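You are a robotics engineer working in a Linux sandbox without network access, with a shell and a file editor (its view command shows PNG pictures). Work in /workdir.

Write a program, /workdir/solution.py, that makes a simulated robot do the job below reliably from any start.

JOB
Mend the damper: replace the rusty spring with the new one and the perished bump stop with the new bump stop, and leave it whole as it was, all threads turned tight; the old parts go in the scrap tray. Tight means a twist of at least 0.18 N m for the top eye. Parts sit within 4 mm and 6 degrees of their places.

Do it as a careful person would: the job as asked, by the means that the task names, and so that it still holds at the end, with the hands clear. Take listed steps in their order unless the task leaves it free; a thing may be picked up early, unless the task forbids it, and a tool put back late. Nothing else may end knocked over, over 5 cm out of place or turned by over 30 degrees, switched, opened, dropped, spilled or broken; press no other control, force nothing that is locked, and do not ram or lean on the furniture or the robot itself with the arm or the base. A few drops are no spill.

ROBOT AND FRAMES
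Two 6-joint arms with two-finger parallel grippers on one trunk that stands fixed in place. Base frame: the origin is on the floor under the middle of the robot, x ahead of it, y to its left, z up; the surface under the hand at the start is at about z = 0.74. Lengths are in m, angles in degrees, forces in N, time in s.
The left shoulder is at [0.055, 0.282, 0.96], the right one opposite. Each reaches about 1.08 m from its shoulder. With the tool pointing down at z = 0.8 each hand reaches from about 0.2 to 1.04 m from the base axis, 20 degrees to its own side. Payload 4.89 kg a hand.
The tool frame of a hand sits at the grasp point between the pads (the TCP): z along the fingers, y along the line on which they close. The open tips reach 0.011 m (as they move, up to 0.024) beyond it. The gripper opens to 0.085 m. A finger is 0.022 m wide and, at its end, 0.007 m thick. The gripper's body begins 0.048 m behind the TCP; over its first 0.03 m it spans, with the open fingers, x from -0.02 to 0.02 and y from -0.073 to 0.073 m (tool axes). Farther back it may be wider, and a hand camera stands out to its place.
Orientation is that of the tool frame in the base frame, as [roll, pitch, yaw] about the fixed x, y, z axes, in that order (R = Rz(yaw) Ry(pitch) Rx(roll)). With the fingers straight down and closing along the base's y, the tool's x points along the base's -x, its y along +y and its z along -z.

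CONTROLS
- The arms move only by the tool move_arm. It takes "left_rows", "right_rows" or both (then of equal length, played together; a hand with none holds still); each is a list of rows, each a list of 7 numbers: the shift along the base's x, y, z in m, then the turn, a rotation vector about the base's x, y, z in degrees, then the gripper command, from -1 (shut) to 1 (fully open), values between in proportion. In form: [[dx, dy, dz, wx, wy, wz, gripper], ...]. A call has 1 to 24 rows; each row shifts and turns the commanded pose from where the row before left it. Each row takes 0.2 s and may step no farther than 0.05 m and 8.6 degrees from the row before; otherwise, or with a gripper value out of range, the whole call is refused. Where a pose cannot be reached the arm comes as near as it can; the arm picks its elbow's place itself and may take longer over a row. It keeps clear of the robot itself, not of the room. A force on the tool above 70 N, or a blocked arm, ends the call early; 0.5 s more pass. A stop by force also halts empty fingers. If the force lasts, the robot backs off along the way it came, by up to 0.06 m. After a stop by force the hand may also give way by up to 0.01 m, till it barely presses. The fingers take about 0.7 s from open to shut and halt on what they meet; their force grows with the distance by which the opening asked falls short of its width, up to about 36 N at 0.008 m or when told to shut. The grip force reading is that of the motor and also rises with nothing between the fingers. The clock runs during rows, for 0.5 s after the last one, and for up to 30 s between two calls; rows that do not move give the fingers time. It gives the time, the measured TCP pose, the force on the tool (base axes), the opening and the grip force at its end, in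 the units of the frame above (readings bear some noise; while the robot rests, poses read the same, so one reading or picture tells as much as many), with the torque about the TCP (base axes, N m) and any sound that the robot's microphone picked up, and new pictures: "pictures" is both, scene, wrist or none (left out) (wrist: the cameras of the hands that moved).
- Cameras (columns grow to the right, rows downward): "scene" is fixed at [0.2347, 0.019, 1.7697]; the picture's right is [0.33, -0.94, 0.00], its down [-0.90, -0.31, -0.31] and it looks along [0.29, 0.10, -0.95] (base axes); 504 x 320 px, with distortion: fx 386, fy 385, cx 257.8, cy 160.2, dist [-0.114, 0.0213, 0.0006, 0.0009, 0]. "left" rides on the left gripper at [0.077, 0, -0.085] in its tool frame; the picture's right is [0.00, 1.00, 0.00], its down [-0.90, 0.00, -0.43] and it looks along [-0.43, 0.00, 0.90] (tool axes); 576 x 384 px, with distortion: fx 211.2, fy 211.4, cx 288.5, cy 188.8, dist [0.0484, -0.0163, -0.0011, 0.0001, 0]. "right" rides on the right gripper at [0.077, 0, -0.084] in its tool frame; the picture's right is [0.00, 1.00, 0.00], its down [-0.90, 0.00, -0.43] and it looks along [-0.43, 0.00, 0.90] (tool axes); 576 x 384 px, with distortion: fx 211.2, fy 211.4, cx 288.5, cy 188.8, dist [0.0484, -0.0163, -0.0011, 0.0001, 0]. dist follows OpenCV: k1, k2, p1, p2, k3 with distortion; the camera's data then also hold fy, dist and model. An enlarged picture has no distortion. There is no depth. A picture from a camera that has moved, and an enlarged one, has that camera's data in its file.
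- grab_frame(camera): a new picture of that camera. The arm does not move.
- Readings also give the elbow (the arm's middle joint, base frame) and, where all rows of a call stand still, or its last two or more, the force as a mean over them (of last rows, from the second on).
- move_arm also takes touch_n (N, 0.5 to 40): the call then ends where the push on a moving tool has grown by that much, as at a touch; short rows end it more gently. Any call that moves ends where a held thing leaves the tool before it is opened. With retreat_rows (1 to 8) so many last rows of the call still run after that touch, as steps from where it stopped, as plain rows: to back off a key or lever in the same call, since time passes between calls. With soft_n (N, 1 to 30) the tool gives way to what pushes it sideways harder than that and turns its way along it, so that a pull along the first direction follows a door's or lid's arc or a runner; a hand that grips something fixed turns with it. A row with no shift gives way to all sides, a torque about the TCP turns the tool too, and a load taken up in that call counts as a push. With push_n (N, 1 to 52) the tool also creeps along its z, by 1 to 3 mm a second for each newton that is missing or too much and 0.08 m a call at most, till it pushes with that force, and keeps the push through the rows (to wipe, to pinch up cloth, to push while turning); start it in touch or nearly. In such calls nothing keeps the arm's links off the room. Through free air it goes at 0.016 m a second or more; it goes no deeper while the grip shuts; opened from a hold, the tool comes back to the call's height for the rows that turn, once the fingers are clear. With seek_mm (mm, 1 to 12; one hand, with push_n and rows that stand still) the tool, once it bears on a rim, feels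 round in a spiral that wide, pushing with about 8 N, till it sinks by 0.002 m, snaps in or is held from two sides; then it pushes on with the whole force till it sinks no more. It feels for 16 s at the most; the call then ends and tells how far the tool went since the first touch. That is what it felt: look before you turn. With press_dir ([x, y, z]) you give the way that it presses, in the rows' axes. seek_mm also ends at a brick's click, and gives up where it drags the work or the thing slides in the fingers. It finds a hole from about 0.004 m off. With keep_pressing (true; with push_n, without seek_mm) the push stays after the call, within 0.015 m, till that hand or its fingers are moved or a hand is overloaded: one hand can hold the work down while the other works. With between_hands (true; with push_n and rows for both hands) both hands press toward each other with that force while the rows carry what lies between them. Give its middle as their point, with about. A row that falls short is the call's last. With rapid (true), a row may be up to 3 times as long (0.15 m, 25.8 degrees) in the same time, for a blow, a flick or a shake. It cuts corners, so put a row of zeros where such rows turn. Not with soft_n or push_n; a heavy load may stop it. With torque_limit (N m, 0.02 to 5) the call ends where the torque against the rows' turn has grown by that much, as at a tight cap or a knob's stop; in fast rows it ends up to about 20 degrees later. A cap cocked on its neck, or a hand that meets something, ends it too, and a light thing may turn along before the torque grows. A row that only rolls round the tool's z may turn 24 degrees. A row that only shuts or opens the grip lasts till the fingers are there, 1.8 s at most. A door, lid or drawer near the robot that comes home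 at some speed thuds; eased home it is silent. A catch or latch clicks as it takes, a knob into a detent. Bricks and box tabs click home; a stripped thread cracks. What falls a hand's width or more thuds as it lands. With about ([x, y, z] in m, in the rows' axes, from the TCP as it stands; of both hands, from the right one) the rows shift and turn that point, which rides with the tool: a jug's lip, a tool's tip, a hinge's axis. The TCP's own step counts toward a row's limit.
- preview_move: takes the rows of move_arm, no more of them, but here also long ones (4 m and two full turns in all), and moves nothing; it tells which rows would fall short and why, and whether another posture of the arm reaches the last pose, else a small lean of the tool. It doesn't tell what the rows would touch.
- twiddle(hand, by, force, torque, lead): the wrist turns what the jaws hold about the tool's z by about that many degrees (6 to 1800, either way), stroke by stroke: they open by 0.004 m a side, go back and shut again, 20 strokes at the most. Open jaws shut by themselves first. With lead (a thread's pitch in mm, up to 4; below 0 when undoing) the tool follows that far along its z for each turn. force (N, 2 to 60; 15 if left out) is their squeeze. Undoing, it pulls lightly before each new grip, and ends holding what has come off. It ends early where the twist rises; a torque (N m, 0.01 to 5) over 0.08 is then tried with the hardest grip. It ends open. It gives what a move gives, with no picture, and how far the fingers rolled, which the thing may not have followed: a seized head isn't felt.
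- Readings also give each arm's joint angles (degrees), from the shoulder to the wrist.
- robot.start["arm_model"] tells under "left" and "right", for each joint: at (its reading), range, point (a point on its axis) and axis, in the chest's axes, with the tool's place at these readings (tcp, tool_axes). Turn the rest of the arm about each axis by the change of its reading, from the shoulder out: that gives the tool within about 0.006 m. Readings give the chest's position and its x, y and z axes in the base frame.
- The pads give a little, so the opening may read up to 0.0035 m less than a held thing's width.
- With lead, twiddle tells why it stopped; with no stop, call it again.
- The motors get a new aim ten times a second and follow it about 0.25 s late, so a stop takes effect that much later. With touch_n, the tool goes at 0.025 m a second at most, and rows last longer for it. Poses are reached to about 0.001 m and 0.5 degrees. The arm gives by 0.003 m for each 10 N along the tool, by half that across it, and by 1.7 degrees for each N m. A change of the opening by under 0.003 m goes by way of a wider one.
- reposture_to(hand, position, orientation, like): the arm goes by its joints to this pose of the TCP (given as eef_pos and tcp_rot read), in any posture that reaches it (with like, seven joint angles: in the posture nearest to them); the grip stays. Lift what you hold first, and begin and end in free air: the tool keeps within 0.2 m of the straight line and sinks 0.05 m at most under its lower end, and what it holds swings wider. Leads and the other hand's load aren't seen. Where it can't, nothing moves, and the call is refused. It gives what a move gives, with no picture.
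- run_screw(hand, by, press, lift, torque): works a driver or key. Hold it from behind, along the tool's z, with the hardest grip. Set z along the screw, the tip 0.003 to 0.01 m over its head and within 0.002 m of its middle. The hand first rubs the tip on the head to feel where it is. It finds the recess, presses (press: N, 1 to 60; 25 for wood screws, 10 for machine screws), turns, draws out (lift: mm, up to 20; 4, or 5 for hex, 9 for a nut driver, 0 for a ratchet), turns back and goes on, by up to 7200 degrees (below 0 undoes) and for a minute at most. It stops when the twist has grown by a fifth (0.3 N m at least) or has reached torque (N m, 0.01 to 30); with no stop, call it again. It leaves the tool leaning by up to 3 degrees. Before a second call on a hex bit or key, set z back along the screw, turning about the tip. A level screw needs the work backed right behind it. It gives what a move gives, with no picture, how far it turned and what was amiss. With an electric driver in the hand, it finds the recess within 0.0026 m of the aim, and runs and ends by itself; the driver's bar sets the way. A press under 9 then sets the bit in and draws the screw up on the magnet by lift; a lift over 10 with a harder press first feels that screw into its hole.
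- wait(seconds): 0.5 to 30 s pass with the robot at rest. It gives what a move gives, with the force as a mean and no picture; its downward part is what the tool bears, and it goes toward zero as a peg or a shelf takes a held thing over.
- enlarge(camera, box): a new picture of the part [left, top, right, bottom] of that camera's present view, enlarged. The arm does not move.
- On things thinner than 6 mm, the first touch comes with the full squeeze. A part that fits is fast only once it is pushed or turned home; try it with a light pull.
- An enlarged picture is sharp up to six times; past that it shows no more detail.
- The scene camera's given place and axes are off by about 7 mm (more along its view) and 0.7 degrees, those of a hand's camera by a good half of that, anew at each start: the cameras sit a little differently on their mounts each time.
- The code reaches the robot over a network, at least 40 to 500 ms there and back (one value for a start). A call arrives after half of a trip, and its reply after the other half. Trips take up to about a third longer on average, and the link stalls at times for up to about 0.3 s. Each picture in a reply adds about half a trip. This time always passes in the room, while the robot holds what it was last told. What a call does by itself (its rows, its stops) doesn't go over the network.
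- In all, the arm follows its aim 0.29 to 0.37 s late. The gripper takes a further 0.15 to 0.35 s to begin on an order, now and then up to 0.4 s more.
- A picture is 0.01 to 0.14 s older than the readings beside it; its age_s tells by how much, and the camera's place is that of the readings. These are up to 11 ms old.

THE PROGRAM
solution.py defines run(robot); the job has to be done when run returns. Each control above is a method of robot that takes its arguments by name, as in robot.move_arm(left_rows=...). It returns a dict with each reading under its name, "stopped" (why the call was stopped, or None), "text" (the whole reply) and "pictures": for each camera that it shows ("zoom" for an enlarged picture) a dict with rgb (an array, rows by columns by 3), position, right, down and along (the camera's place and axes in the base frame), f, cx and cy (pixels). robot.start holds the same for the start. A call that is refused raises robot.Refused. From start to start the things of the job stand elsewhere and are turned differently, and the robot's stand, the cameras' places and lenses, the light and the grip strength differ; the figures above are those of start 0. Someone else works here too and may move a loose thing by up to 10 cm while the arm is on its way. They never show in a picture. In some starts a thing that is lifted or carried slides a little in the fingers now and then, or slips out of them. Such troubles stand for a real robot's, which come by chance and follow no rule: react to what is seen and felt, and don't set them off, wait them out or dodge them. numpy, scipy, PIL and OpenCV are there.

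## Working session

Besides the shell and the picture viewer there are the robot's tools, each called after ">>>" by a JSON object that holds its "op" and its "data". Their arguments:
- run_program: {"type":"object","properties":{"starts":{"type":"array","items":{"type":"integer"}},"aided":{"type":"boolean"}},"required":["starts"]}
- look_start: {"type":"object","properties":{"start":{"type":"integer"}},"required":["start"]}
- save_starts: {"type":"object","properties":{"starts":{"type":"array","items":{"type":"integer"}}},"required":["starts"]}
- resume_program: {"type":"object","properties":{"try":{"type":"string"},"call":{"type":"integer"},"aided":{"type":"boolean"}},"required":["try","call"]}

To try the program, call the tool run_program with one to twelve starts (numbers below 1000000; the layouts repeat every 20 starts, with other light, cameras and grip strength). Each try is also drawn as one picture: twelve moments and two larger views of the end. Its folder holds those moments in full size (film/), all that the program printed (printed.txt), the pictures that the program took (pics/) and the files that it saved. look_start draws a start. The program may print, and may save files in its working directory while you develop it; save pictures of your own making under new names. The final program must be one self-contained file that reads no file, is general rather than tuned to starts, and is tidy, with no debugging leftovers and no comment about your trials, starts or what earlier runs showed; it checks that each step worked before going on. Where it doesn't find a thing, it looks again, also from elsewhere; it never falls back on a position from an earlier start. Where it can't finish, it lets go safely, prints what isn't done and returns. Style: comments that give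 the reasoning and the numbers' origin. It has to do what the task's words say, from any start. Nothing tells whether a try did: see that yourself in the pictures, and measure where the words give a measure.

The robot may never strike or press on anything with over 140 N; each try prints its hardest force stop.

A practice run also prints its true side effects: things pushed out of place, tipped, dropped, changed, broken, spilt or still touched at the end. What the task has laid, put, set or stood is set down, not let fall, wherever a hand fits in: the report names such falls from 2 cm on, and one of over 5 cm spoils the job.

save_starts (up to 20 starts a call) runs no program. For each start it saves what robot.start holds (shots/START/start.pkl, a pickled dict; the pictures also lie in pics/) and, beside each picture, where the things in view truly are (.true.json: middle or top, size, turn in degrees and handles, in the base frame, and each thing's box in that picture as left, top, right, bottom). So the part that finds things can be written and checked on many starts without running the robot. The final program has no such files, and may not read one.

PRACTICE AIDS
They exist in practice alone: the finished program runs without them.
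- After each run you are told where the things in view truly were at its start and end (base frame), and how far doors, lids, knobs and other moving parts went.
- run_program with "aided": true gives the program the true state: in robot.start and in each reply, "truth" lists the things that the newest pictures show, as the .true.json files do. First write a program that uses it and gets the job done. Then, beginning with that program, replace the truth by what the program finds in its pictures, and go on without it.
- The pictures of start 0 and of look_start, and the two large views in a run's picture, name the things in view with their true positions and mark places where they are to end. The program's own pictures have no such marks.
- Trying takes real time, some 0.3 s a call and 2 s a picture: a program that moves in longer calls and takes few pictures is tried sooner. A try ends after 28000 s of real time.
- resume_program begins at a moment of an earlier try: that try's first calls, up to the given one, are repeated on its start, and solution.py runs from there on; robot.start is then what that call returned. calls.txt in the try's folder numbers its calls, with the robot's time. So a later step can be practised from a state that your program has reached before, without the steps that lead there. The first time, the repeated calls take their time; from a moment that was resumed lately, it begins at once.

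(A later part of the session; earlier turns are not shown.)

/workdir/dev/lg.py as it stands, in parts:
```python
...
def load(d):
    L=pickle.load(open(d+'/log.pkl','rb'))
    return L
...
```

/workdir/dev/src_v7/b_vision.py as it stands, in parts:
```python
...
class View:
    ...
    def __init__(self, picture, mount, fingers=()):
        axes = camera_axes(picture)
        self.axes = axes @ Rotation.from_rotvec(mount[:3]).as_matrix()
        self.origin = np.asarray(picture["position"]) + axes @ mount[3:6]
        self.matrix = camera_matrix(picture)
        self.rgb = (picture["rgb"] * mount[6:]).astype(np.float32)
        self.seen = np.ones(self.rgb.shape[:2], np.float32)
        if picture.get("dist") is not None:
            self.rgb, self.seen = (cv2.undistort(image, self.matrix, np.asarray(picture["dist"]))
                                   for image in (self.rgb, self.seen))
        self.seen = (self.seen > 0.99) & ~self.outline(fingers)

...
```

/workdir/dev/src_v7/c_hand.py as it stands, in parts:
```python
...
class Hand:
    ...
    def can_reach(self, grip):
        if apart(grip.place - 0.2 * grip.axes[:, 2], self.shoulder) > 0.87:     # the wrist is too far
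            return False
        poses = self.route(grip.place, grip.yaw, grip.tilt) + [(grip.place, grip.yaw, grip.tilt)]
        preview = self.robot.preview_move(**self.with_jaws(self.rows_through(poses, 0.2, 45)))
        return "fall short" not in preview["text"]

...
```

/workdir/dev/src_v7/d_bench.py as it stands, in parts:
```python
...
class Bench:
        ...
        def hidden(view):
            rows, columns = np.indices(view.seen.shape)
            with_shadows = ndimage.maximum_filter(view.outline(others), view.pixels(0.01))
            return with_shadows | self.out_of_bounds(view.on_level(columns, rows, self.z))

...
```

View /workdir/runs/047_start219/film.png

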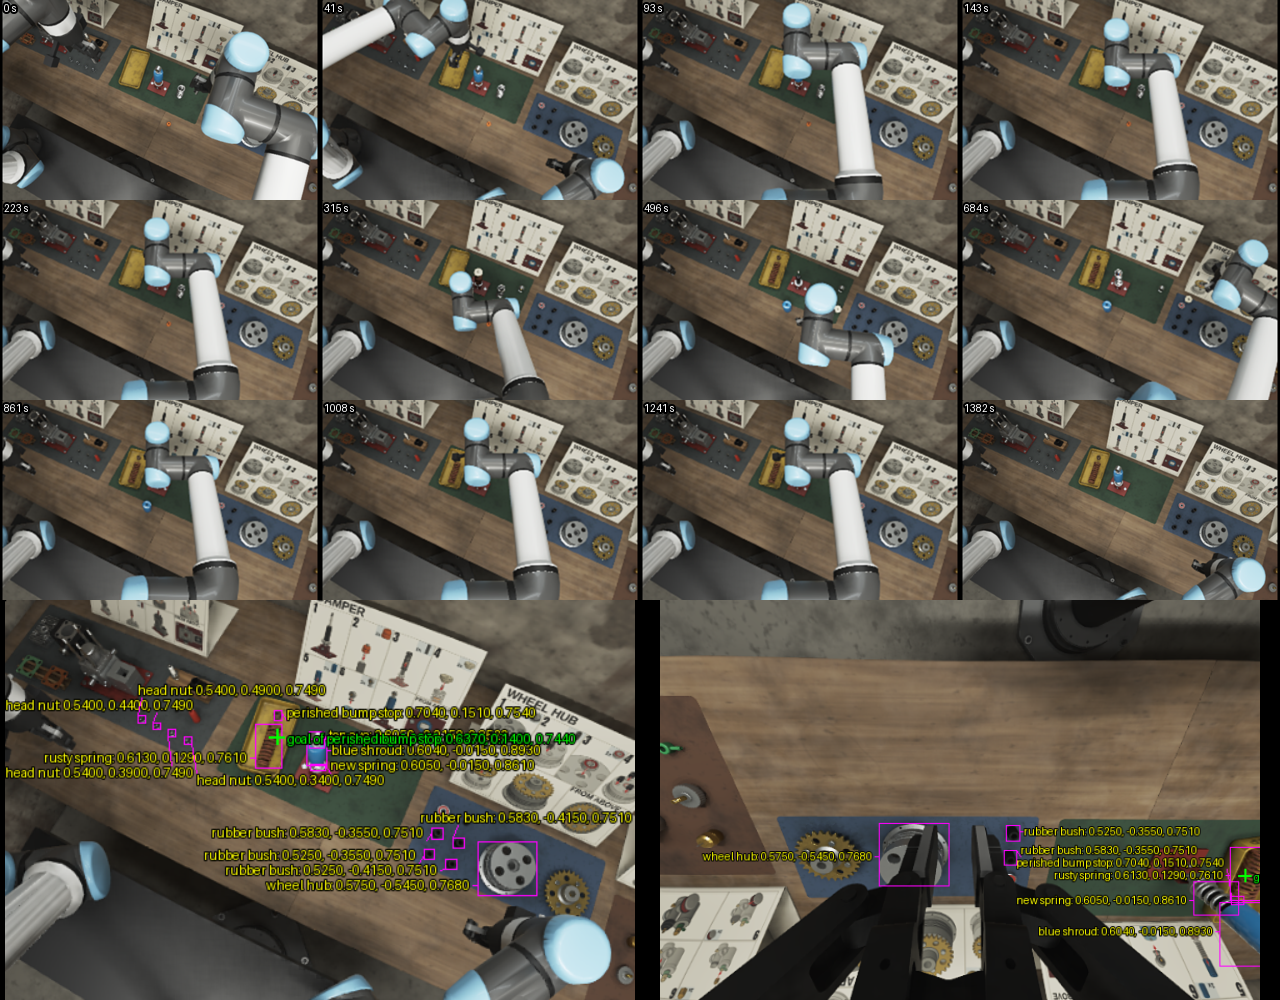

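View /workdir/runs/047_start210/film.png

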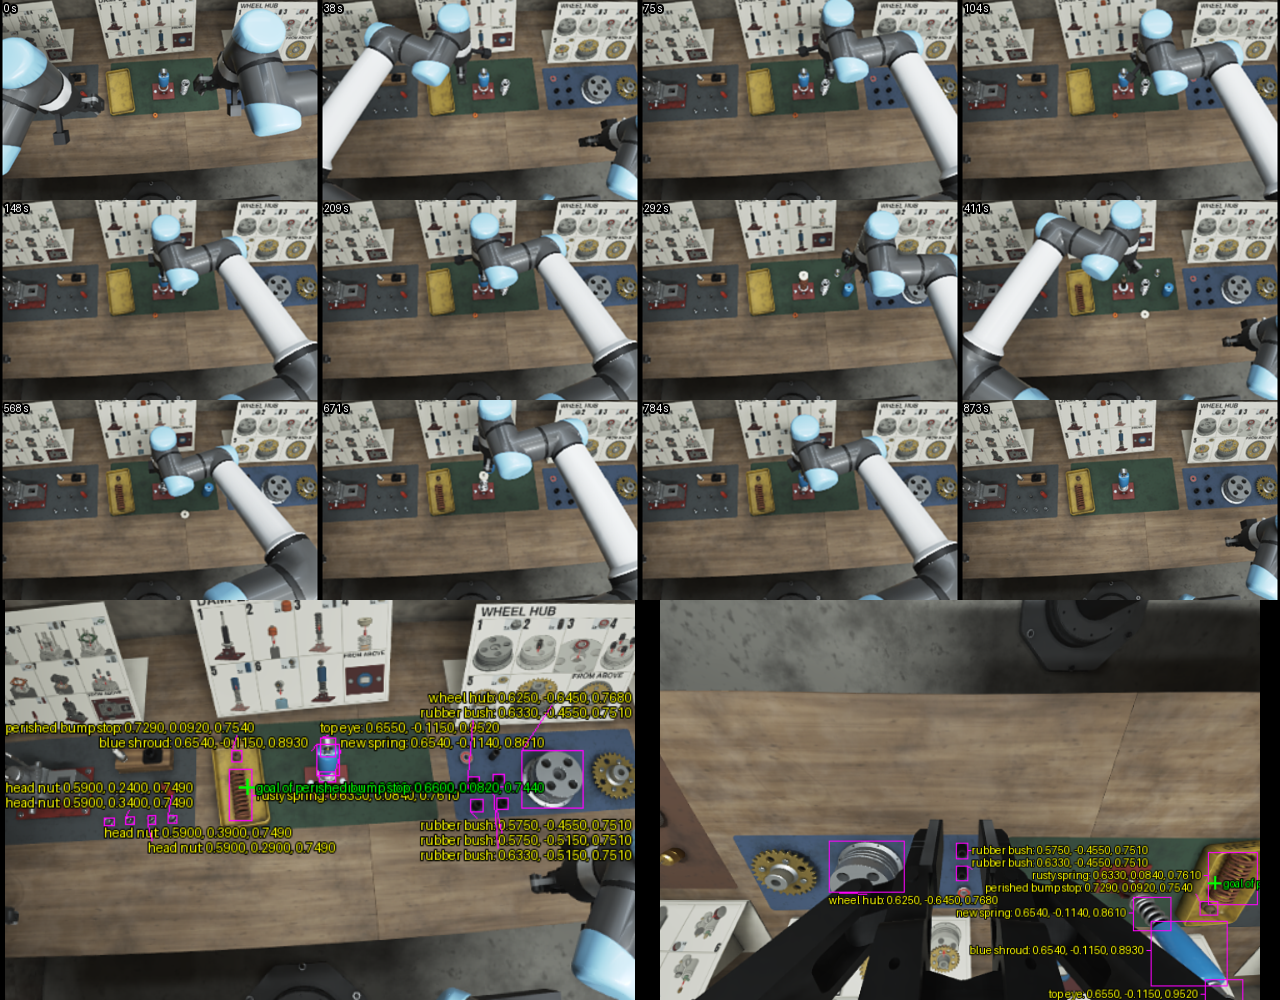

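View /workdir/runs/047_start213/film.png

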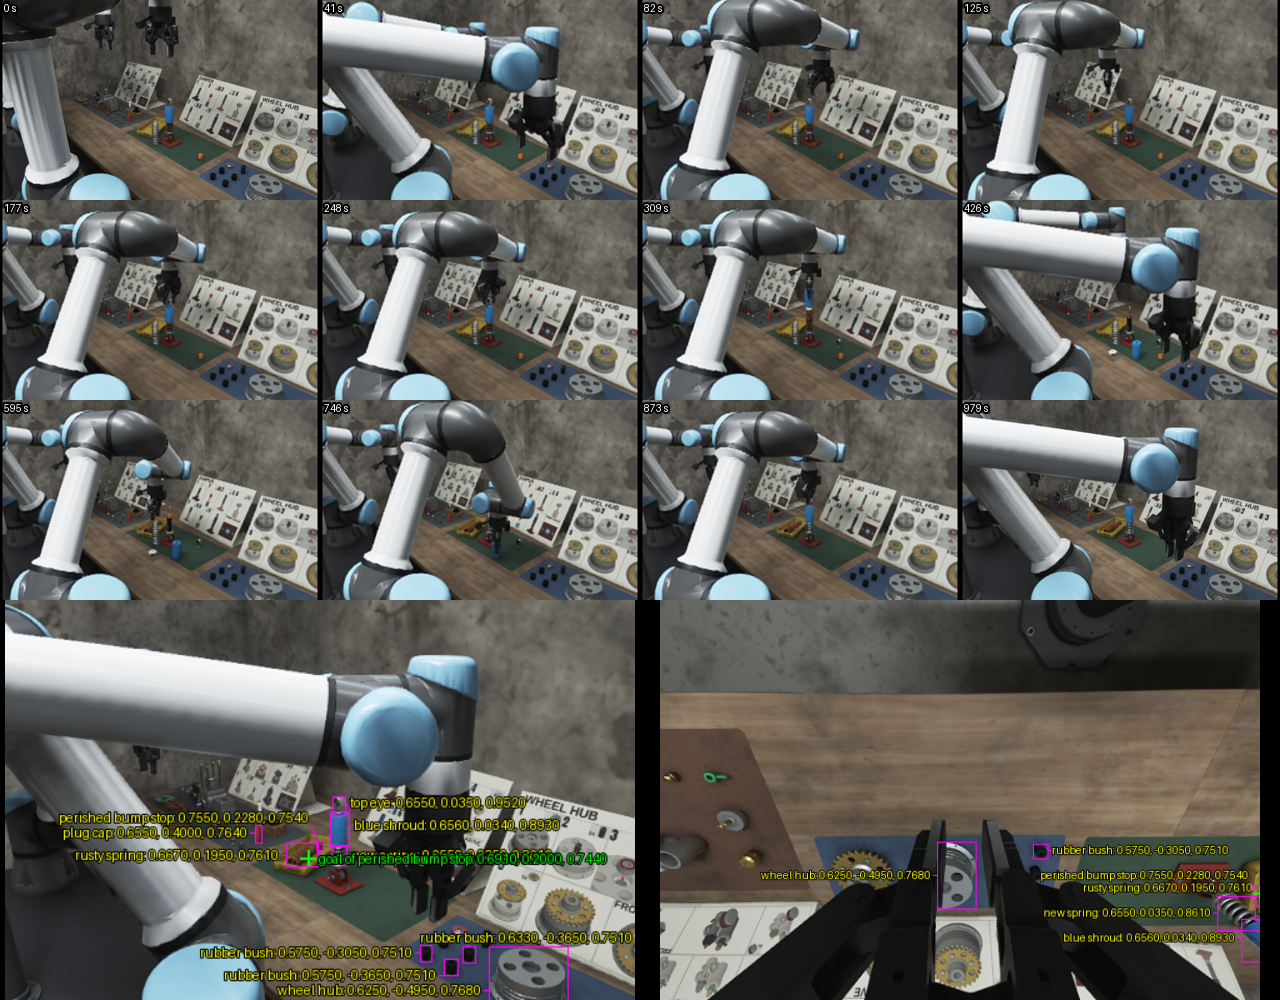

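View /workdir/runs/047_start214/film.png

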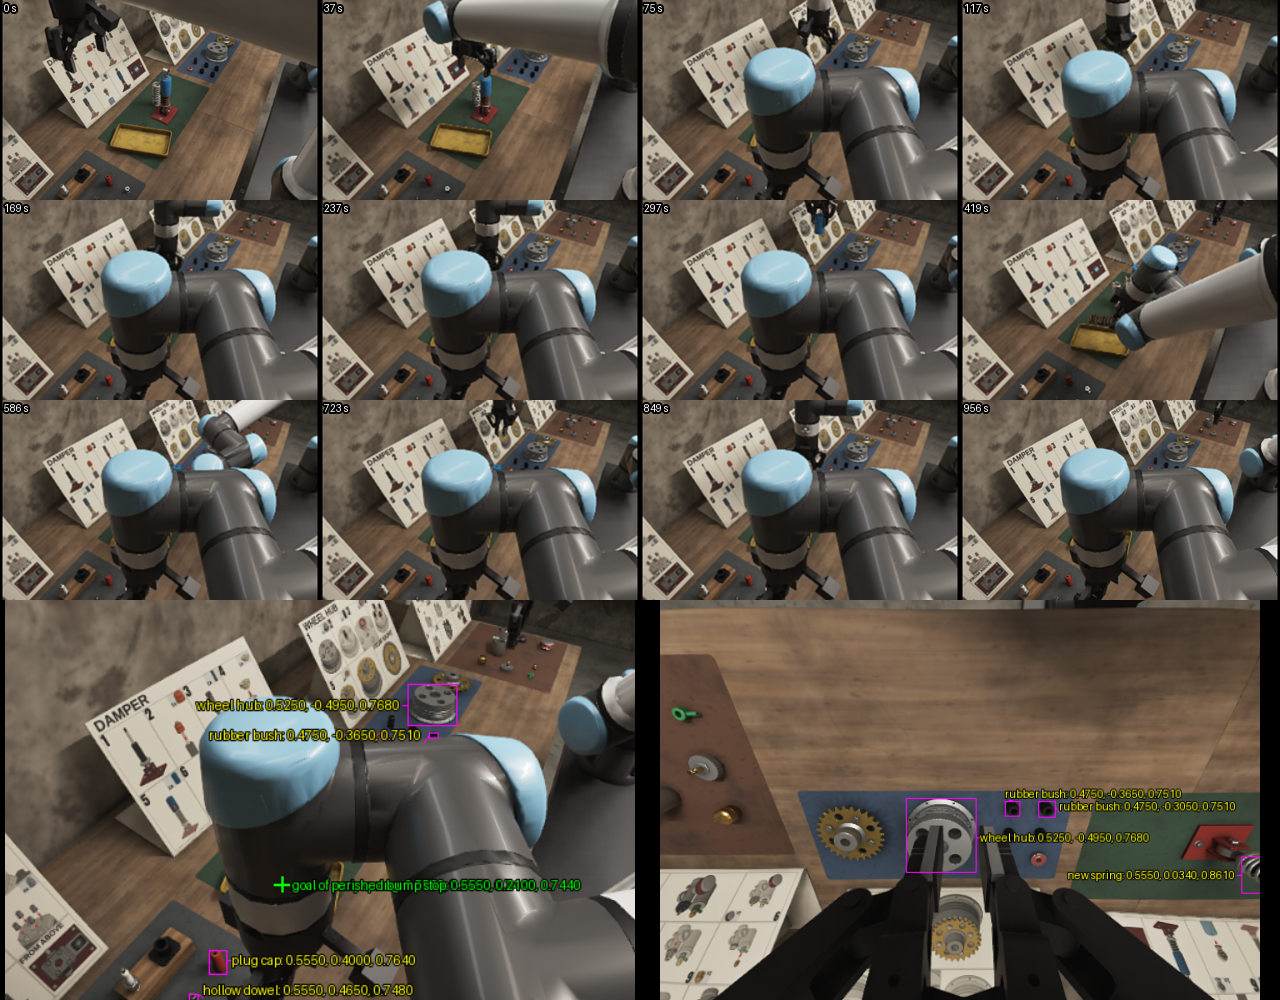

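```bash
cd /workdir && ls runs/047_start219 && ls runs/047_start219/pics | wc -l && ls runs/047_start219/film && head -5 runs/047_start219/calls.txt && cat runs/047_start219/printed.txt; cat src/[a-e]_*.py | cmp - solution.py && echo same
```

```text
calls.txt
film
film.png
pics
printed.txt
solution.py
198
00_0s.png
01_41s.png
02_93s.png
03_143s.png
04_223s.png
05_315s.png
06_496s.png
07_684s.png
08_861s.png
09_1008s.png
10_1241s.png
11_1382s.png
1 3.8 s move_arm
2 5.7 s move_arm
3 5.9 s grab_frame
4 8.1 s move_arm
5 8.4 s grab_frame
Going on after a setback: the spring guide slipped out of the fingers.
The top eye is tightened to 0.33 N m.
The top eye is tightened to 0.35 N m.
The damper is mended and the old parts are in the tray.
same
```

```bash
cd /workdir && ls runs/047_start214/pics | tail -6 && cat runs/047_start214/pics/$(ls runs/047_start214/pics | grep json | tail -1) | head -c 700; cat > dev/hidden.py <<'E'
import json,glob,sys,numpy as np,cv2
D={210:(.655,-.115),213:(.655,.035),214:(.555,.035),219:(.605,-.015)}
rows=[]
for s,(x,y) in D.items():
    tiles=[]
    for f in sorted(glob.glob(f'runs/047_start{s}/pics/*right.json')):
        c=json.load(open(f));c=c.get('camera',c) if isinstance(c.get('camera'),dict) else c
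        A=np.array([c['right'],c['down'],c['along']]);p=A@(np.array([x,y,.89])-c['position'])
        if p[2]<.05: continue
        d=np.array(c.get('dist') or [0]*5,float)
        if np.hypot(*p[:2])/p[2]>1.5: continue
        u=cv2.projectPoints(p[None],np.zeros(3),np.zeros(3),np.array([[c['f'],0,c['cx']],[0,c.get('fy',c['f']),c['cy']],[0,0,1.]]),d)[0].ravel()
        im=cv2.imread(f[:-5]+'.png')
        if im is None or not(0<u[0]<im.shape[1] and 0<u[1]<im.shape[0]): continue
        r=int(.07*c['f']/p[2]);t=cv2.resize(cv2.getRectSubPix(im,(2*r,2*r),tuple(map(float,u))),(130,130),interpolation=cv2.INTER_CUBIC)
        cv2.putText(t,f"{s}:{f.split('/')[-1][:3]}",(2,12),0,.4,(0,255,255),1);tiles.append(t)
    tiles=tiles[-9:];tiles+=[np.zeros((130,130,3),np.uint8)]*(9-len(tiles));rows.append(np.hstack(tiles))
cv2.imwrite('pics/hidden.png',np.vstack(rows))
E
python dev/hidden.py
```

```text
583_zoom.json
583_zoom.png
585_zoom.json
585_zoom.png
587_zoom.json
587_zoom.png
{"position": [0.5463, 0.1602, 1.1043], "right": [-0.7056, 0.7086, 0.0012], "down": [0.6381, 0.6348, 0.4358], "along": [0.3081, 0.3082, -0.9], "f": 1269.7, "cx": 308.8, "cy": 393.8, "age_s": 0.09}
```

View /workdir/pics/hidden.png

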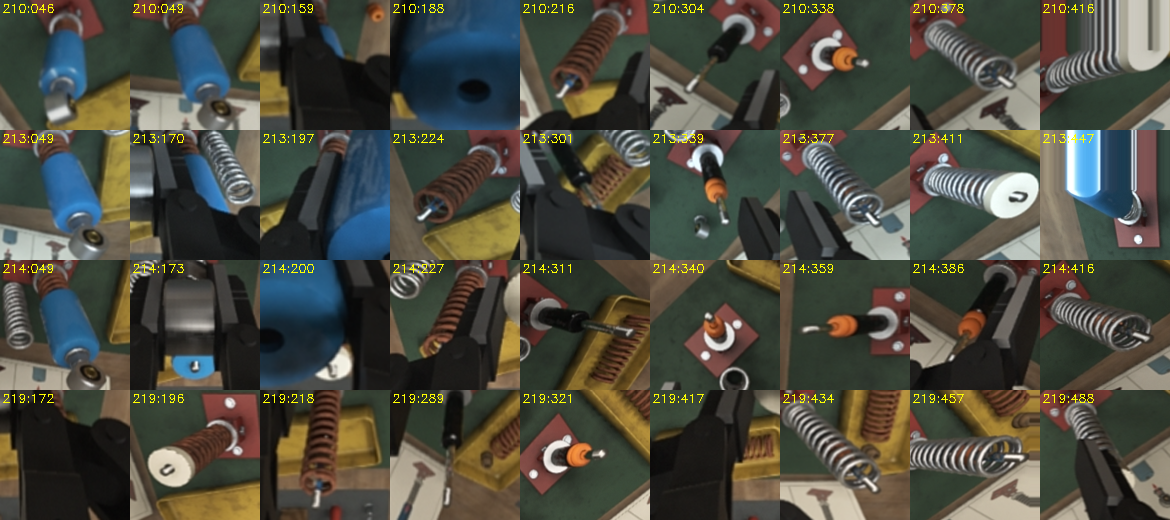

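```bash
cd /workdir && cp solution.py dev/final_v7.py
```

```text
(no output)
```

>>> {"op": "run_program", "data": {"starts": [220,221,222,223,224,225,226,227,228,229], "aided": false}}

```text
start 220: the program ran to its end; ended at 916 s after 495 calls; force stops 0; side effects: none; picture: runs/048_start220/film.png
truly, at the start (base frame, m): new bump stop middle [0.585, -0.142, 0.75], turned -4.0 degrees; new spring middle [0.49, 0.062, 0.799], turned 68.0 degrees; blue shroud middle [0.555, 0.085, 0.893], turned -90.0 degrees; top eye middle [0.555, 0.085, 0.952], turned -90.0 degrees; rusty spring middle [0.555, 0.085, 0.861], turned -90.0 degrees; scrap top [0.546, 0.274, 0.744], turned -52.0 degrees
truly, at the end (base frame, m): new spring middle [0.554, 0.085, 0.861], turned 172.0 degrees; blue shroud middle [0.554, 0.086, 0.893], turned -179.0 degrees; top eye middle [0.555, 0.085, 0.952], turned 92.0 degrees; rusty spring middle [0.524, 0.262, 0.761], turned 128.0 degrees; perished bump stop middle [0.6, 0.317, 0.754], turned -6.0 degrees; scrap top [0.546, 0.274, 0.744], turned -52.0 degrees; head nut middle [0.49, 0.44, 0.749], turned -90.0 degrees; head nut middle [0.49, 0.49, 0.749], turned -90.0 degrees; wheel hub middle [0.525, -0.445, 0.768], turned -90.0 degrees; head nut middle [0.49, 0.54, 0.749], turned -90.0 degrees; plug cap middle [0.555, 0.45, 0.764], turned -90.0 degrees; head nut middle [0.49, 0.59, 0.749], turned -90.0 degrees; rubber bush middle [0.475, -0.315, 0.751], turned -90.0 degrees; hollow dowel middle [0.555, 0.515, 0.748], turned -90.0 degrees; sprocket middle [0.525, -0.61, 0.761], turned -70.0 degrees; rubber bush middle [0.533, -0.315, 0.751], turned -90.0 degrees
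The top eye is tightened to 0.41 N m.
The damper is mended and the old parts are in the tray.

start 221: the program ran to its end; ended at 947 s after 467 calls; force stops 0; side effects: none; picture: runs/048_start221/film.png
truly, at the start (base frame, m): new bump stop middle [0.45, -0.007, 0.75], turned -125.0 degrees; new spring middle [0.658, -0.013, 0.799], turned -31.0 degrees; blue shroud middle [0.555, -0.065, 0.893], turned -90.0 degrees; top eye middle [0.555, -0.065, 0.952], turned -90.0 degrees; rusty spring middle [0.555, -0.065, 0.861], turned -90.0 degrees; scrap top [0.524, 0.112, 0.744], turned -87.0 degrees; plug cap middle [0.555, 0.3, 0.764], turned -90.0 degrees; scrap tray middle [0.524, 0.112, 0.755], turned -87.0 degrees
truly, at the end (base frame, m): new bump stop middle [0.556, -0.065, 0.885], turned -96.0 degrees; new spring middle [0.556, -0.065, 0.861], turned 103.0 degrees; spring guide middle [0.555, -0.065, 0.92], turned -179.0 degrees; blue shroud middle [0.556, -0.065, 0.893], turned -180.0 degrees; top eye middle [0.555, -0.065, 0.952], turned 90.0 degrees; rusty spring middle [0.501, 0.113, 0.761], turned 93.0 degrees; perished bump stop middle [0.596, 0.115, 0.754], turned -42.0 degrees; scrap top [0.524, 0.112, 0.744], turned -87.0 degrees; rubber bush middle [0.475, -0.465, 0.751], turned -90.0 degrees; rubber bush middle [0.475, -0.405, 0.751], turned -90.0 degrees; head nut middle [0.49, 0.44, 0.749], turned -90.0 degrees; head nut middle [0.49, 0.39, 0.749], turned -90.0 degrees; rubber bush middle [0.533, -0.465, 0.751], turned -90.0 degrees; rubber bush middle [0.533, -0.405, 0.751], turned -90.0 degrees; head nut middle [0.49, 0.34, 0.749], turned -90.0 degrees; wheel hub middle [0.525, -0.595, 0.768], turned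 -90.0 degrees
The top eye is tightened to 0.41 N m.
The damper is mended and the old parts are in the tray.

start 222: the program ran to its end; ended at 898 s after 484 calls; force stops 0; side effects: none; picture: runs/048_start222/film.png
truly, at the start (base frame, m): new bump stop middle [0.473, -0.261, 0.75], turned -21.0 degrees; new spring middle [0.495, -0.149, 0.799], turned 111.0 degrees; blue shroud middle [0.605, -0.065, 0.893], turned -90.0 degrees; top eye middle [0.605, -0.065, 0.952], turned -90.0 degrees; rusty spring middle [0.605, -0.065, 0.861], turned -90.0 degrees; scrap top [0.547, 0.072, 0.744], turned -75.0 degrees
truly, at the end (base frame, m): new spring middle [0.605, -0.065, 0.861], turned -119.0 degrees; spring guide middle [0.605, -0.066, 0.92], turned 171.0 degrees; blue shroud middle [0.605, -0.066, 0.893], turned -175.0 degrees; top eye middle [0.605, -0.065, 0.952], turned 90.0 degrees; rusty spring middle [0.522, 0.071, 0.761], turned 105.0 degrees; perished bump stop middle [0.614, 0.09, 0.754], turned -29.0 degrees; scrap top [0.547, 0.072, 0.744], turned -75.0 degrees; rubber bush middle [0.525, -0.465, 0.751], turned -90.0 degrees; rubber bush middle [0.525, -0.405, 0.751], turned -90.0 degrees; head nut middle [0.54, 0.44, 0.749], turned -90.0 degrees; head nut middle [0.54, 0.39, 0.749], turned -90.0 degrees; head nut middle [0.54, 0.34, 0.749], turned -90.0 degrees; rubber bush middle [0.583, -0.465, 0.751], turned -90.0 degrees; rubber bush middle [0.583, -0.405, 0.751], turned -90.0 degrees; wheel hub middle [0.575, -0.595, 0.768], turned -90.0 degrees; head nut middle [0.54, 0.29, 0.749], turned -90.0 degrees
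The top eye is tightened to 0.47 N m.
The damper is mended and the old parts are in the tray.

start 223: the program ran to its end; ended at 967 s after 554 calls; force stops 0; side effects: none; picture: runs/048_start223/film.png
truly, at the start (base frame, m): new bump stop middle [0.72, -0.17, 0.75], turned 72.0 degrees; new spring middle [0.657, -0.217, 0.799], turned 131.0 degrees; blue shroud middle [0.605, -0.115, 0.893], turned -90.0 degrees; top eye middle [0.605, -0.115, 0.952], turned -90.0 degrees; rusty spring middle [0.605, -0.115, 0.861], turned -90.0 degrees; scrap top [0.593, 0.078, 0.744], turned -66.0 degrees
truly, at the end (base frame, m): new bump stop middle [0.605, -0.115, 0.885], turned -139.0 degrees; new spring middle [0.605, -0.114, 0.861], turned -108.0 degrees; blue shroud middle [0.605, -0.115, 0.893], turned 179.0 degrees; top eye middle [0.605, -0.115, 0.952], turned 91.0 degrees; rusty spring middle [0.568, 0.072, 0.761], turned 114.0 degrees; perished bump stop middle [0.657, 0.106, 0.754], turned -21.0 degrees; scrap top [0.593, 0.078, 0.744], turned -66.0 degrees; rubber bush middle [0.525, -0.455, 0.751], turned -90.0 degrees; rubber bush middle [0.525, -0.515, 0.751], turned -90.0 degrees; head nut middle [0.54, 0.39, 0.749], turned -90.0 degrees; rubber bush middle [0.583, -0.455, 0.751], turned -90.0 degrees; head nut middle [0.54, 0.34, 0.749], turned -90.0 degrees; rubber bush middle [0.583, -0.515, 0.751], turned -90.0 degrees; head nut middle [0.54, 0.29, 0.749], turned -90.0 degrees; hollow dowel middle [0.605, 0.375, 0.748], turned -90.0 degrees; wheel hub middle [0.575, -0.645, 0.768], turned -90.0 degrees
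The top eye is tightened to 0.39 N m.
The damper is mended and the old parts are in the tray.

start 224: the program ran to its end; ended at 889 s after 464 calls; force stops 0; side effects: none; picture: runs/048_start224/film.png
truly, at the start (base frame, m): new bump stop middle [0.48, -0.027, 0.75], turned -72.0 degrees; new spring middle [0.585, -0.181, 0.799], turned 180.0 degrees; blue shroud middle [0.555, 0.035, 0.893], turned -90.0 degrees; top eye middle [0.555, 0.035, 0.952], turned -90.0 degrees; rusty spring middle [0.555, 0.035, 0.861], turned -90.0 degrees; scrap top [0.526, 0.168, 0.744], turned -61.0 degrees
truly, at the end (base frame, m): new spring middle [0.555, 0.035, 0.861], turned -46.0 degrees; blue shroud middle [0.555, 0.035, 0.893], turned -179.0 degrees; top eye middle [0.555, 0.035, 0.952], turned 88.0 degrees; rusty spring middle [0.502, 0.16, 0.761], turned 120.0 degrees; perished bump stop middle [0.587, 0.203, 0.754], turned -15.0 degrees; scrap top [0.526, 0.168, 0.744], turned -61.0 degrees; head nut middle [0.49, 0.44, 0.749], turned -90.0 degrees; head nut middle [0.49, 0.49, 0.749], turned -90.0 degrees; wheel hub middle [0.525, -0.495, 0.768], turned -90.0 degrees; rubber bush middle [0.475, -0.365, 0.751], turned -90.0 degrees; head nut middle [0.49, 0.39, 0.749], turned -90.0 degrees; head nut middle [0.49, 0.54, 0.749], turned -90.0 degrees; plug cap middle [0.555, 0.4, 0.764], turned -90.0 degrees; rubber bush middle [0.475, -0.305, 0.751], turned -90.0 degrees; rubber bush middle [0.533, -0.365, 0.751], turned -90.0 degrees; hollow dowel middle [0.555, 0.465, 0.748], turned -90.0 degrees
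The top eye is tightened to 0.60 N m.
The damper is mended and the old parts are in the tray.

start 225: the program ran to its end; ended at 590 s after 368 calls; force stops 0; side effects: none; picture: runs/048_start225/film.png
truly, at the start (base frame, m): new bump stop middle [0.747, 0.038, 0.75], turned 26.0 degrees; new spring middle [0.64, -0.193, 0.799], turned -42.0 degrees; blue shroud middle [0.655, -0.015, 0.893], turned -90.0 degrees; top eye middle [0.655, -0.015, 0.952], turned -90.0 degrees; rusty spring middle [0.655, -0.015, 0.861], turned -90.0 degrees; scrap top [0.592, 0.156, 0.744], turned -100.0 degrees
truly, at the end (base frame, m): new bump stop middle [0.466, -0.261, 0.75], turned 25.0 degrees; new spring middle [0.64, -0.193, 0.799], turned -42.0 degrees; spring guide middle [0.526, -0.015, 0.748], turned 48.0 degrees; blue shroud middle [0.55, -0.126, 0.779], turned 48.0 degrees; top eye middle [0.729, -0.149, 0.761], turned -75.0 degrees; rusty spring middle [0.567, 0.164, 0.761], turned 81.0 degrees; perished bump stop middle [0.659, 0.146, 0.754], turned -145.0 degrees; scrap top [0.592, 0.156, 0.744], turned -100.0 degrees; rubber bush middle [0.575, -0.415, 0.751], turned -90.0 degrees; head nut middle [0.59, 0.44, 0.749], turned -90.0 degrees; head nut middle [0.59, 0.49, 0.749], turned -90.0 degrees; head nut middle [0.59, 0.39, 0.749], turned -90.0 degrees; rubber bush middle [0.575, -0.355, 0.751], turned -90.0 degrees; head nut middle [0.59, 0.34, 0.749], turned -90.0 degrees; wheel hub middle [0.625, -0.545, 0.768], turned -90.0 degrees; rubber bush middle [0.633, -0.415, 0.751], turned -90.0 degrees
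Stopped: the right hand has no room for the new bump stop.
Not done: fit the new bump stop; fit the new spring; fit the spring guide; fit the shroud; screw the top eye tight; check the tray.

start 226: the program ran to its end; ended at 995 s after 551 calls; force stops 0; side effects: none; picture: runs/048_start226/film.png
truly, at the start (base frame, m): new bump stop middle [0.701, 0.041, 0.75], turned 10.0 degrees; new spring middle [0.687, -0.239, 0.799], turned -157.0 degrees; blue shroud middle [0.605, -0.015, 0.893], turned -90.0 degrees; top eye middle [0.605, -0.015, 0.952], turned -90.0 degrees; rusty spring middle [0.605, -0.015, 0.861], turned -90.0 degrees; scrap top [0.533, 0.132, 0.744], turned -68.0 degrees
truly, at the end (base frame, m): new bump stop middle [0.605, -0.015, 0.885], turned -168.0 degrees; new spring middle [0.605, -0.014, 0.861], turned -20.0 degrees; spring guide middle [0.605, -0.015, 0.92], turned -179.0 degrees; blue shroud middle [0.604, -0.015, 0.893], turned 180.0 degrees; top eye middle [0.605, -0.015, 0.952], turned -89.0 degrees; rusty spring middle [0.508, 0.127, 0.761], turned 113.0 degrees; perished bump stop middle [0.596, 0.158, 0.754], turned -21.0 degrees; scrap top [0.533, 0.132, 0.744], turned -68.0 degrees; rubber bush middle [0.525, -0.415, 0.751], turned -90.0 degrees; head nut middle [0.54, 0.44, 0.749], turned -90.0 degrees; head nut middle [0.54, 0.49, 0.749], turned -90.0 degrees; rubber bush middle [0.525, -0.355, 0.751], turned -90.0 degrees; head nut middle [0.54, 0.39, 0.749], turned -90.0 degrees; wheel hub middle [0.575, -0.545, 0.768], turned -90.0 degrees; head nut middle [0.54, 0.34, 0.749], turned -90.0 degrees; rubber bush middle [0.583, -0.415, 0.751], turned -90.0 degrees
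Going on after a setback: the top eye is no longer where it was.
The top eye is tightened to 0.47 N m.
The damper is mended and the old parts are in the tray.

start 227: the program ran to its end; ended at 881 s after 508 calls; force stops 0; side effects: none; picture: runs/048_start227/film.png
truly, at the start (base frame, m): new bump stop middle [0.768, -0.043, 0.75], turned 10.0 degrees; new spring middle [0.589, -0.116, 0.799], turned -21.0 degrees; blue shroud middle [0.655, -0.015, 0.893], turned -90.0 degrees; top eye middle [0.655, -0.015, 0.952], turned -90.0 degrees; rusty spring middle [0.655, -0.015, 0.861], turned -90.0 degrees; scrap top [0.61, 0.143, 0.744], turned -86.0 degrees
truly, at the end (base frame, m): new bump stop middle [0.655, -0.015, 0.885], turned 69.0 degrees; new spring middle [0.656, -0.015, 0.861], turned 116.0 degrees; spring guide middle [0.655, -0.015, 0.92], turned -168.0 degrees; blue shroud middle [0.656, -0.015, 0.893], turned -173.0 degrees; top eye middle [0.655, -0.015, 0.952], turned 89.0 degrees; rusty spring middle [0.603, 0.136, 0.761], turned 94.0 degrees; perished bump stop middle [0.689, 0.148, 0.754], turned -40.0 degrees; scrap top [0.61, 0.143, 0.744], turned -86.0 degrees; rubber bush middle [0.575, -0.415, 0.751], turned -90.0 degrees; head nut middle [0.59, 0.44, 0.749], turned -90.0 degrees; head nut middle [0.59, 0.49, 0.749], turned -90.0 degrees; rubber bush middle [0.575, -0.355, 0.751], turned -90.0 degrees; head nut middle [0.59, 0.39, 0.749], turned -90.0 degrees; head nut middle [0.59, 0.34, 0.749], turned -90.0 degrees; wheel hub middle [0.625, -0.545, 0.768], turned -90.0 degrees; rubber bush middle [0.633, -0.415, 0.751], turned -90.0 degrees
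The top eye is tightened to 0.36 N m.
The damper is mended and the old parts are in the tray.

start 228: the program ran to its end; ended at 877 s after 495 calls; force stops 0; side effects: none; picture: runs/048_start228/film.png
truly, at the start (base frame, m): new bump stop middle [0.612, -0.147, 0.75], turned -156.0 degrees; new spring middle [0.712, -0.162, 0.799], turned -157.0 degrees; blue shroud middle [0.605, -0.015, 0.893], turned -90.0 degrees; top eye middle [0.605, -0.015, 0.952], turned -90.0 degrees; rusty spring middle [0.605, -0.015, 0.861], turned -90.0 degrees; scrap top [0.525, 0.174, 0.744], turned -85.0 degrees; scrap tray middle [0.525, 0.174, 0.755], turned -85.0 degrees
truly, at the end (base frame, m): new bump stop middle [0.606, -0.015, 0.885], turned -97.0 degrees; new spring middle [0.605, -0.014, 0.861], turned -20.0 degrees; spring guide middle [0.605, -0.015, 0.92], turned 179.0 degrees; blue shroud middle [0.606, -0.016, 0.893], turned 179.0 degrees; top eye middle [0.605, -0.015, 0.952], turned -88.0 degrees; rusty spring middle [0.502, 0.175, 0.761], turned 96.0 degrees; perished bump stop middle [0.596, 0.181, 0.754], turned -40.0 degrees; scrap top [0.525, 0.174, 0.744], turned -85.0 degrees; rubber bush middle [0.525, -0.415, 0.751], turned -90.0 degrees; head nut middle [0.54, 0.44, 0.749], turned -90.0 degrees; head nut middle [0.54, 0.49, 0.749], turned -90.0 degrees; rubber bush middle [0.525, -0.355, 0.751], turned -90.0 degrees; head nut middle [0.54, 0.39, 0.749], turned -90.0 degrees; wheel hub middle [0.575, -0.545, 0.768], turned -90.0 degrees; head nut middle [0.54, 0.34, 0.749], turned -90.0 degrees; rubber bush middle [0.583, -0.415, 0.751], turned -90.0 degrees
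The top eye is tightened to 0.44 N m.
The damper is mended and the old parts are in the tray.

start 229: the program ran to its end; ended at 958 s after 541 calls; force stops 0; side effects: none; picture: runs/048_start229/film.png
truly, at the start (base frame, m): new bump stop middle [0.46, 0.003, 0.75], turned 163.0 degrees; new spring middle [0.403, -0.022, 0.799], turned 20.0 degrees; blue shroud middle [0.555, 0.035, 0.893], turned -90.0 degrees; top eye middle [0.555, 0.035, 0.952], turned -90.0 degrees; rusty spring middle [0.555, 0.035, 0.861], turned -90.0 degrees; scrap top [0.532, 0.179, 0.744], turned -107.0 degrees; plug cap middle [0.555, 0.4, 0.764], turned -90.0 degrees; head nut middle [0.49, 0.39, 0.749], turned -90.0 degrees; scrap tray middle [0.532, 0.179, 0.755], turned -107.0 degrees; head nut middle [0.49, 0.44, 0.749], turned -90.0 degrees; reed valve middle [0.635, 0.435, 0.771], turned -90.0 degrees
truly, at the end (base frame, m): new bump stop middle [0.555, 0.035, 0.885], turned 42.0 degrees; new spring middle [0.555, 0.035, 0.861], turned 163.0 degrees; spring guide middle [0.555, 0.035, 0.92], turned -175.0 degrees; blue shroud middle [0.554, 0.034, 0.893], turned -178.0 degrees; top eye middle [0.555, 0.035, 0.952], turned 90.0 degrees; rusty spring middle [0.509, 0.181, 0.761], turned 73.0 degrees; perished bump stop middle [0.599, 0.159, 0.754], turned -152.0 degrees; scrap top [0.532, 0.179, 0.744], turned -107.0 degrees; head nut middle [0.49, 0.44, 0.749], turned -90.0 degrees; wheel hub middle [0.525, -0.495, 0.768], turned -90.0 degrees; rubber bush middle [0.475, -0.365, 0.751], turned -90.0 degrees; head nut middle [0.49, 0.39, 0.749], turned -90.0 degrees; plug cap middle [0.555, 0.4, 0.764], turned -90.0 degrees; rubber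 bush middle [0.475, -0.305, 0.751], turned -90.0 degrees; rubber bush middle [0.533, -0.365, 0.751], turned -90.0 degrees; hollow dowel middle [0.555, 0.465, 0.748], turned -90.0 degrees
The top eye is tightened to 0.46 N m.
The damper is mended and the old parts are in the tray.
```

View /workdir/runs/048_start225/film.png

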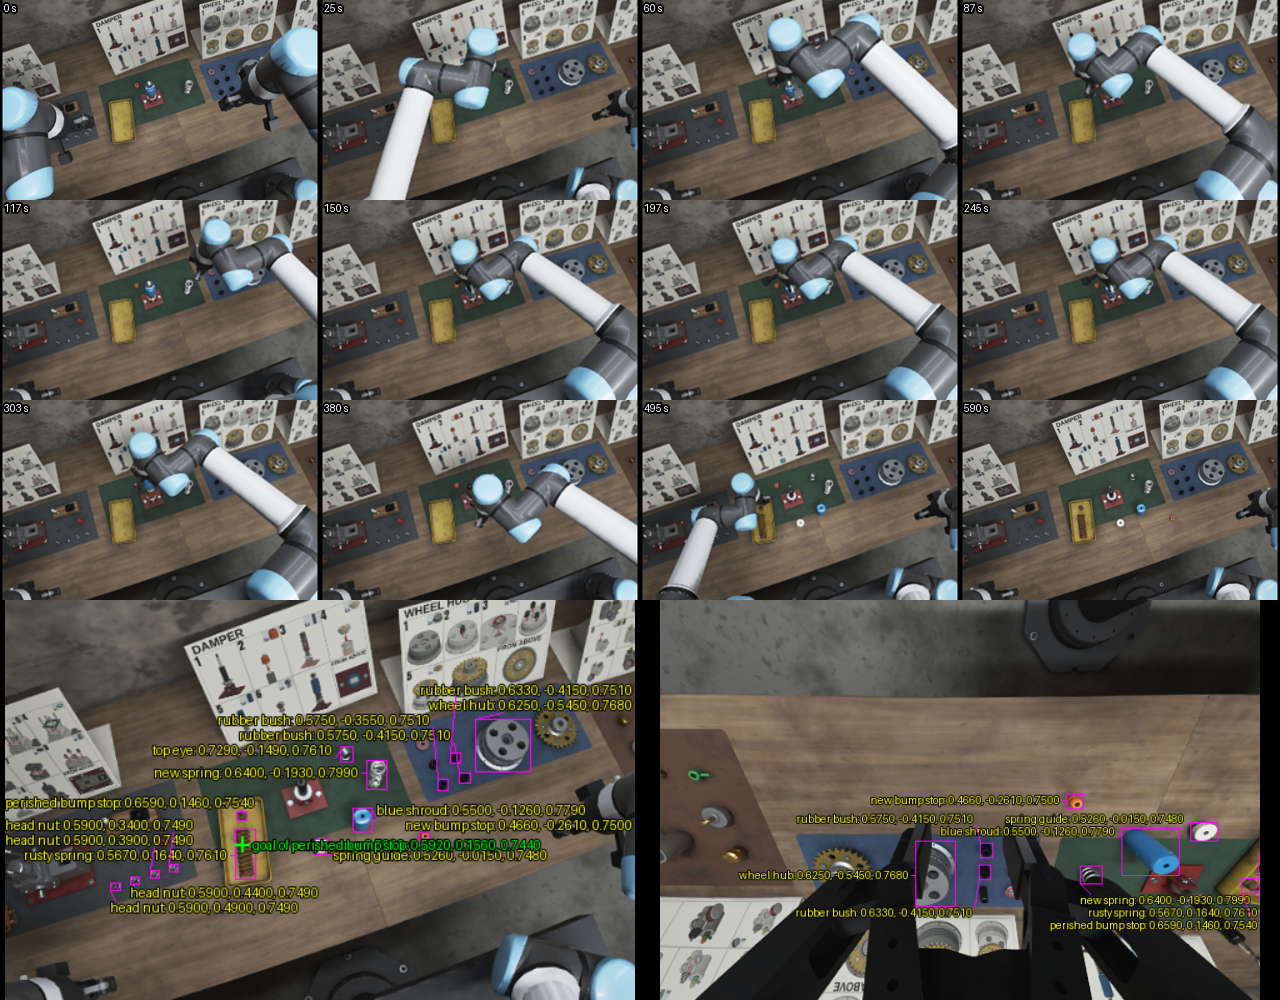

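```bash
cd /workdir; awk '{print $1,$2,$4}' runs/048_start225/calls.txt | sed -n '270,368p' | tr '\n' ';' | sed 's/move_arm/M/g; s/preview_move/P/g; s/grab_frame/G/g; s/enlarge/E/g'; echo; ls runs/048_start225/pics | grep png | tail -16; cat dev/harness.py
```

```text
270 527.9 M;271 531.8 M;272 531.9 E;273 533.1 M;274 536.2 M;275 537.3 M;276 538.4 M;277 539.5 M;278 539.7 E;279 541.5 M;280 544.3 M;281 544.6 P;282 544.9 P;283 545.2 P;284 545.4 P;285 545.6 P;286 545.8 P;287 546.0 P;288 546.3 P;289 546.5 P;290 546.7 P;291 546.9 P;292 547.1 P;293 547.3 P;294 547.6 P;295 547.8 P;296 548.0 P;297 548.2 P;298 548.5 P;299 548.8 P;300 549.0 P;301 549.2 P;302 549.4 P;303 549.6 P;304 549.9 P;305 550.2 P;306 550.4 P;307 550.6 P;308 550.8 P;309 551.0 P;310 551.2 P;311 551.4 P;312 551.6 P;313 551.9 P;314 552.1 P;315 552.4 P;316 552.6 P;317 552.8 P;318 553.0 P;319 553.2 P;320 553.4 P;321 553.6 P;322 553.9 P;323 554.1 P;324 554.3 P;325 554.5 P;326 554.8 P;327 555.0 P;328 555.2 P;329 555.5 P;330 555.8 P;331 556.0 P;332 556.2 P;333 556.5 P;334 556.7 P;335 556.9 P;336 557.1 P;337 557.4 P;338 557.6 P;339 557.8 P;340 558.0 P;341 558.2 P;342 558.4 P;343 558.6 P;344 558.8 P;345 559.0 P;346 559.3 P;347 559.5 P;348 559.8 P;349 560.0 P;350 560.2 P;351 560.5 P;352 560.7 P;353 560.9 P;354 561.2 P;355 561.4 P;356 561.6 P;357 561.8 P;358 562.0 P;359 562.3 P;360 562.5 P;361 564.7 M;362 568.2 M;363 573.9 M;364 579.6 M;365 581.4 M;366 583.1 M;367 588.2 M;368 589.9 M;
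209_zoom.png
211_zoom.png
225_right.png
238_zoom.png
240_zoom.png
258_left.png
268_zoom.png
270_zoom.png
284_left.png
295_zoom.png
297_zoom.png
300_zoom.png
302_zoom.png
310_right.png
316_zoom.png
322_zoom.png


# ======================= dev harness (not part of the final program) =======================
import sys,pickle,time,traceback
TN={'top eye':'top eye','shroud':'blue shroud','spring guide':'spring guide','rusty spring':'rusty spring','old bump stop':'perished bump stop','new spring':'new spring','new bump stop':'new bump stop','scrap tray':'scrap tray'}
TRUTH={};LOG=[];NOW=[0.0,0];STACK=[]
np.set_printoptions(precision=1,suppress=True,linewidth=200)
def say(*a): print(f'{NOW[0]:6.1f} #{NOW[1]:<4d}'+' '*len(STACK),*a)
class Proxy:
    def __init__(s,r): s._r=r;s.start=r.start;s.Refused=r.Refused;s.eat(r.start)
    def eat(s,rep):
        if 't' in rep: NOW[0]=rep['t']
        for t in rep.get('truth') or []:
            if 'centre' in t and t['name'] in TN.values():
                o=TRUTH.get(t['name']);held=[TN[h.load.part.name] for h in HANDS if h.load]
                if o and t['name'] not in held and not o.get('held') and np.linalg.norm(np.subtract(o['centre'],t['centre']))>0.006: say('MOVED',t['name'],o['centre'],t['centre'],'tilt',t['tilt'])
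                TRUTH[t['name']]=dict(t,held=t['name'] in held)
    def __getattr__(s,n):
        f=getattr(s._r,n)
        def g(**k):
            rep=f(**k);NOW[1]+=1;s.eat(rep);s.rep=rep
            if n=='move_arm':
                sd='right' if 'right_rows' in k else 'left';R=np.array(k[sd+'_rows']);o={a:b for a,b in k.items() if 'rows' not in a}
                print(f"#{NOW[1]} {sd[0]} n{len(R)} d{R[:,:3].sum(0)*1e3} w{R[:,3:6].sum(0)} g{(R[-1,6]+1)*42.5:.0f} {o or ''} -> p{np.array(rep[sd+'_eef_pos'])*1e3} r{rep[sd+'_tcp_rot']} F{rep[sd+'_force']} T{rep[sd+'_torque']} w{rep[sd+'_grip_width']*1e3:.1f} {(rep['stopped'] or '')[:50]}",file=MOVES)
                t=' | '.join(l for l in rep['text'].split('\n') if not l.startswith(('left_','right_','chest','t:','right joints','left joints')))
                t=t if not t.startswith('stops so far') or '|' in t else ''
                if t and 'as was asked' not in t and 'torque grew' not in t: say('>>',t[:230])
            return rep
        return g
HANDS=[];MOVES=open('moves.txt','w',buffering=1) if 'sv' not in sys.modules else None
def err(thing):
    t=TRUTH.get(TN.get(thing.name))
    if thing.pose is None: return 'none'
    if not t: return str(thing.pose)
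    s=f"err {(thing.pose[:3]-t['centre'])*1e3} rest {thing.pose[4:]} tilt {t['tilt']}"
    if thing.keyed: s+=f" yaw {wrap(thing.pose[3]-t['yaw']-(90 if 'tray' in thing.name else 0),180):.1f}"
    return s
def fmt(x):
    if isinstance(x,Thing): return x.name
    if isinstance(x,Hand): return x.side
    if isinstance(x,Grip): return f'G({x.place*1e3} y{x.yaw:.0f} t{x.tilt:.0f} o{x.opening*1e3:.0f} d{x.down_tilt:.0f} p{int(x.plain)})'
    if isinstance(x,(float,np.floating)): return f'{x:.4f}'
    if isinstance(x,(bool,np.bool_,int,str)): return str(x)
    return ''
def hook(cls,name,pre=False,post=None):
    f=getattr(cls,name)
    def g(self,*a,**k):
        label=name+' '+' '.join(filter(None,map(fmt,a)))
        if pre: say('>',label)
        STACK.append(name);t0=time.process_time()
        try: r=f(self,*a,**k)
        finally: STACK.pop()
        x=post(self,r,*a) if post else ''
        if x is not None: say(label,'->',fmt(r),x,f'cpu {time.process_time()-t0:.1f}' if time.process_time()-t0>3 else '')
        return r
    setattr(cls,name,g)
hook(Job,'feel_way_up',post=lambda s,r,h,t:err(t)+f' up {t.up}')
hook(Job,'drag',True,post=lambda s,r,h,t:err(t))
for n in('move','survey','make_room','check_tray','withdraw'): hook(Job,n,True,lambda *a:None)
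hook(Job,'find_damper',post=lambda s,r:err(s.shroud))
hook(Job,'measure_axis',post=lambda s,r,h:err(s.eye))
hook(Job,'search',post=lambda s,r,h,t,*a:err(t)+' q '+QUAL[0])
hook(Job,'confirm',post=lambda s,r,h,t:None if r else err(t)+' q '+QUAL[0])
hook(Job,'feel_top')
hook(Job,'thread_on',post=lambda s,r,h,*a:f'xy {(h.place[:2]-h.axis)*1e3}')
hook(Job,'recover')
hook(Job,'take',post=lambda s,r,h,t:f'w {h.width}')
hook(Job,'tighten',post=lambda s,r,h:f'yaw {h.yaw:.1f} T {h.twist}')
hook(Job,'turn_in',post=lambda s,r,h,y:f'yaw {h.yaw:.1f} T {h.twist} z {h.place[2]}' if r else None)
hook(Bench,'choose')
hook(Bench,'candidates',post=lambda s,r,t,*a:str([np.r_[p[:2]*1e3,p[3:]].round().tolist() for p in r[:4]])+' true '+str(TRUTH.get(TN[t.name],{}).get('centre')))
hook(Bench,'doubtful',post=lambda s,r,*a:'; '.join(t.name+' '+err(t) for t in r) or None)
QUAL=[0];_poses=Bench.poses
def poses(s,e,p):
    r=_poses(s,e,p);QUAL[0]=' '.join(f'{q:.2f}@{int(x[4])}' for x,q in r[:3]);return r
Bench.poses=poses
hook(Bench,'in_place',post=lambda s,r,t,v:None if r or 'doubtful' in STACK else err(t))
_vinit=View.__init__
def vinit(v,p,mount,fingers=()):
    q=dict(p);q['rgb']=cv2.imencode('.png',p['rgb'])[1];B=JOB[0].bench;s=min(HANDS,key=lambda h:np.linalg.norm(h.place-p['position']))
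    LOG.append(dict(tag='/'.join(STACK),call=NOW[1],hand=s.side,pic=q,truth=s.robot.rep.get('truth'),mount=mount,fingers=[f.astype(np.float32) for f in fingers],p=s.place,axes=s.axes,w=s.width,
        poses={t.name:t.pose.copy() for t in B.known()},card=B.card,z=B.z,cells=(B.clutter,B.open_cells)))
    _vinit(v,p,mount,fingers)
View.__init__=vinit
JOB=[];_init=Job.__init__
def init(s,r): _init(s,r);JOB[:]=[s];HANDS[:]=[s.right,s.left]
Job.__init__=init
_run=run
def run(robot):
    out=sys.stdout;sys.stdout=open('out.txt','w',buffering=1)
    try: _run(Proxy(robot))
    except Exception: traceback.print_exc(file=sys.stdout)
    finally:
        pickle.dump(LOG,open('log.pkl','wb'));say('end');sys.stdout=out
        print(''.join(l.replace('Going on after a setback: ','') for l in open('out.txt') if l[:1].isalpha())[-260:])
```

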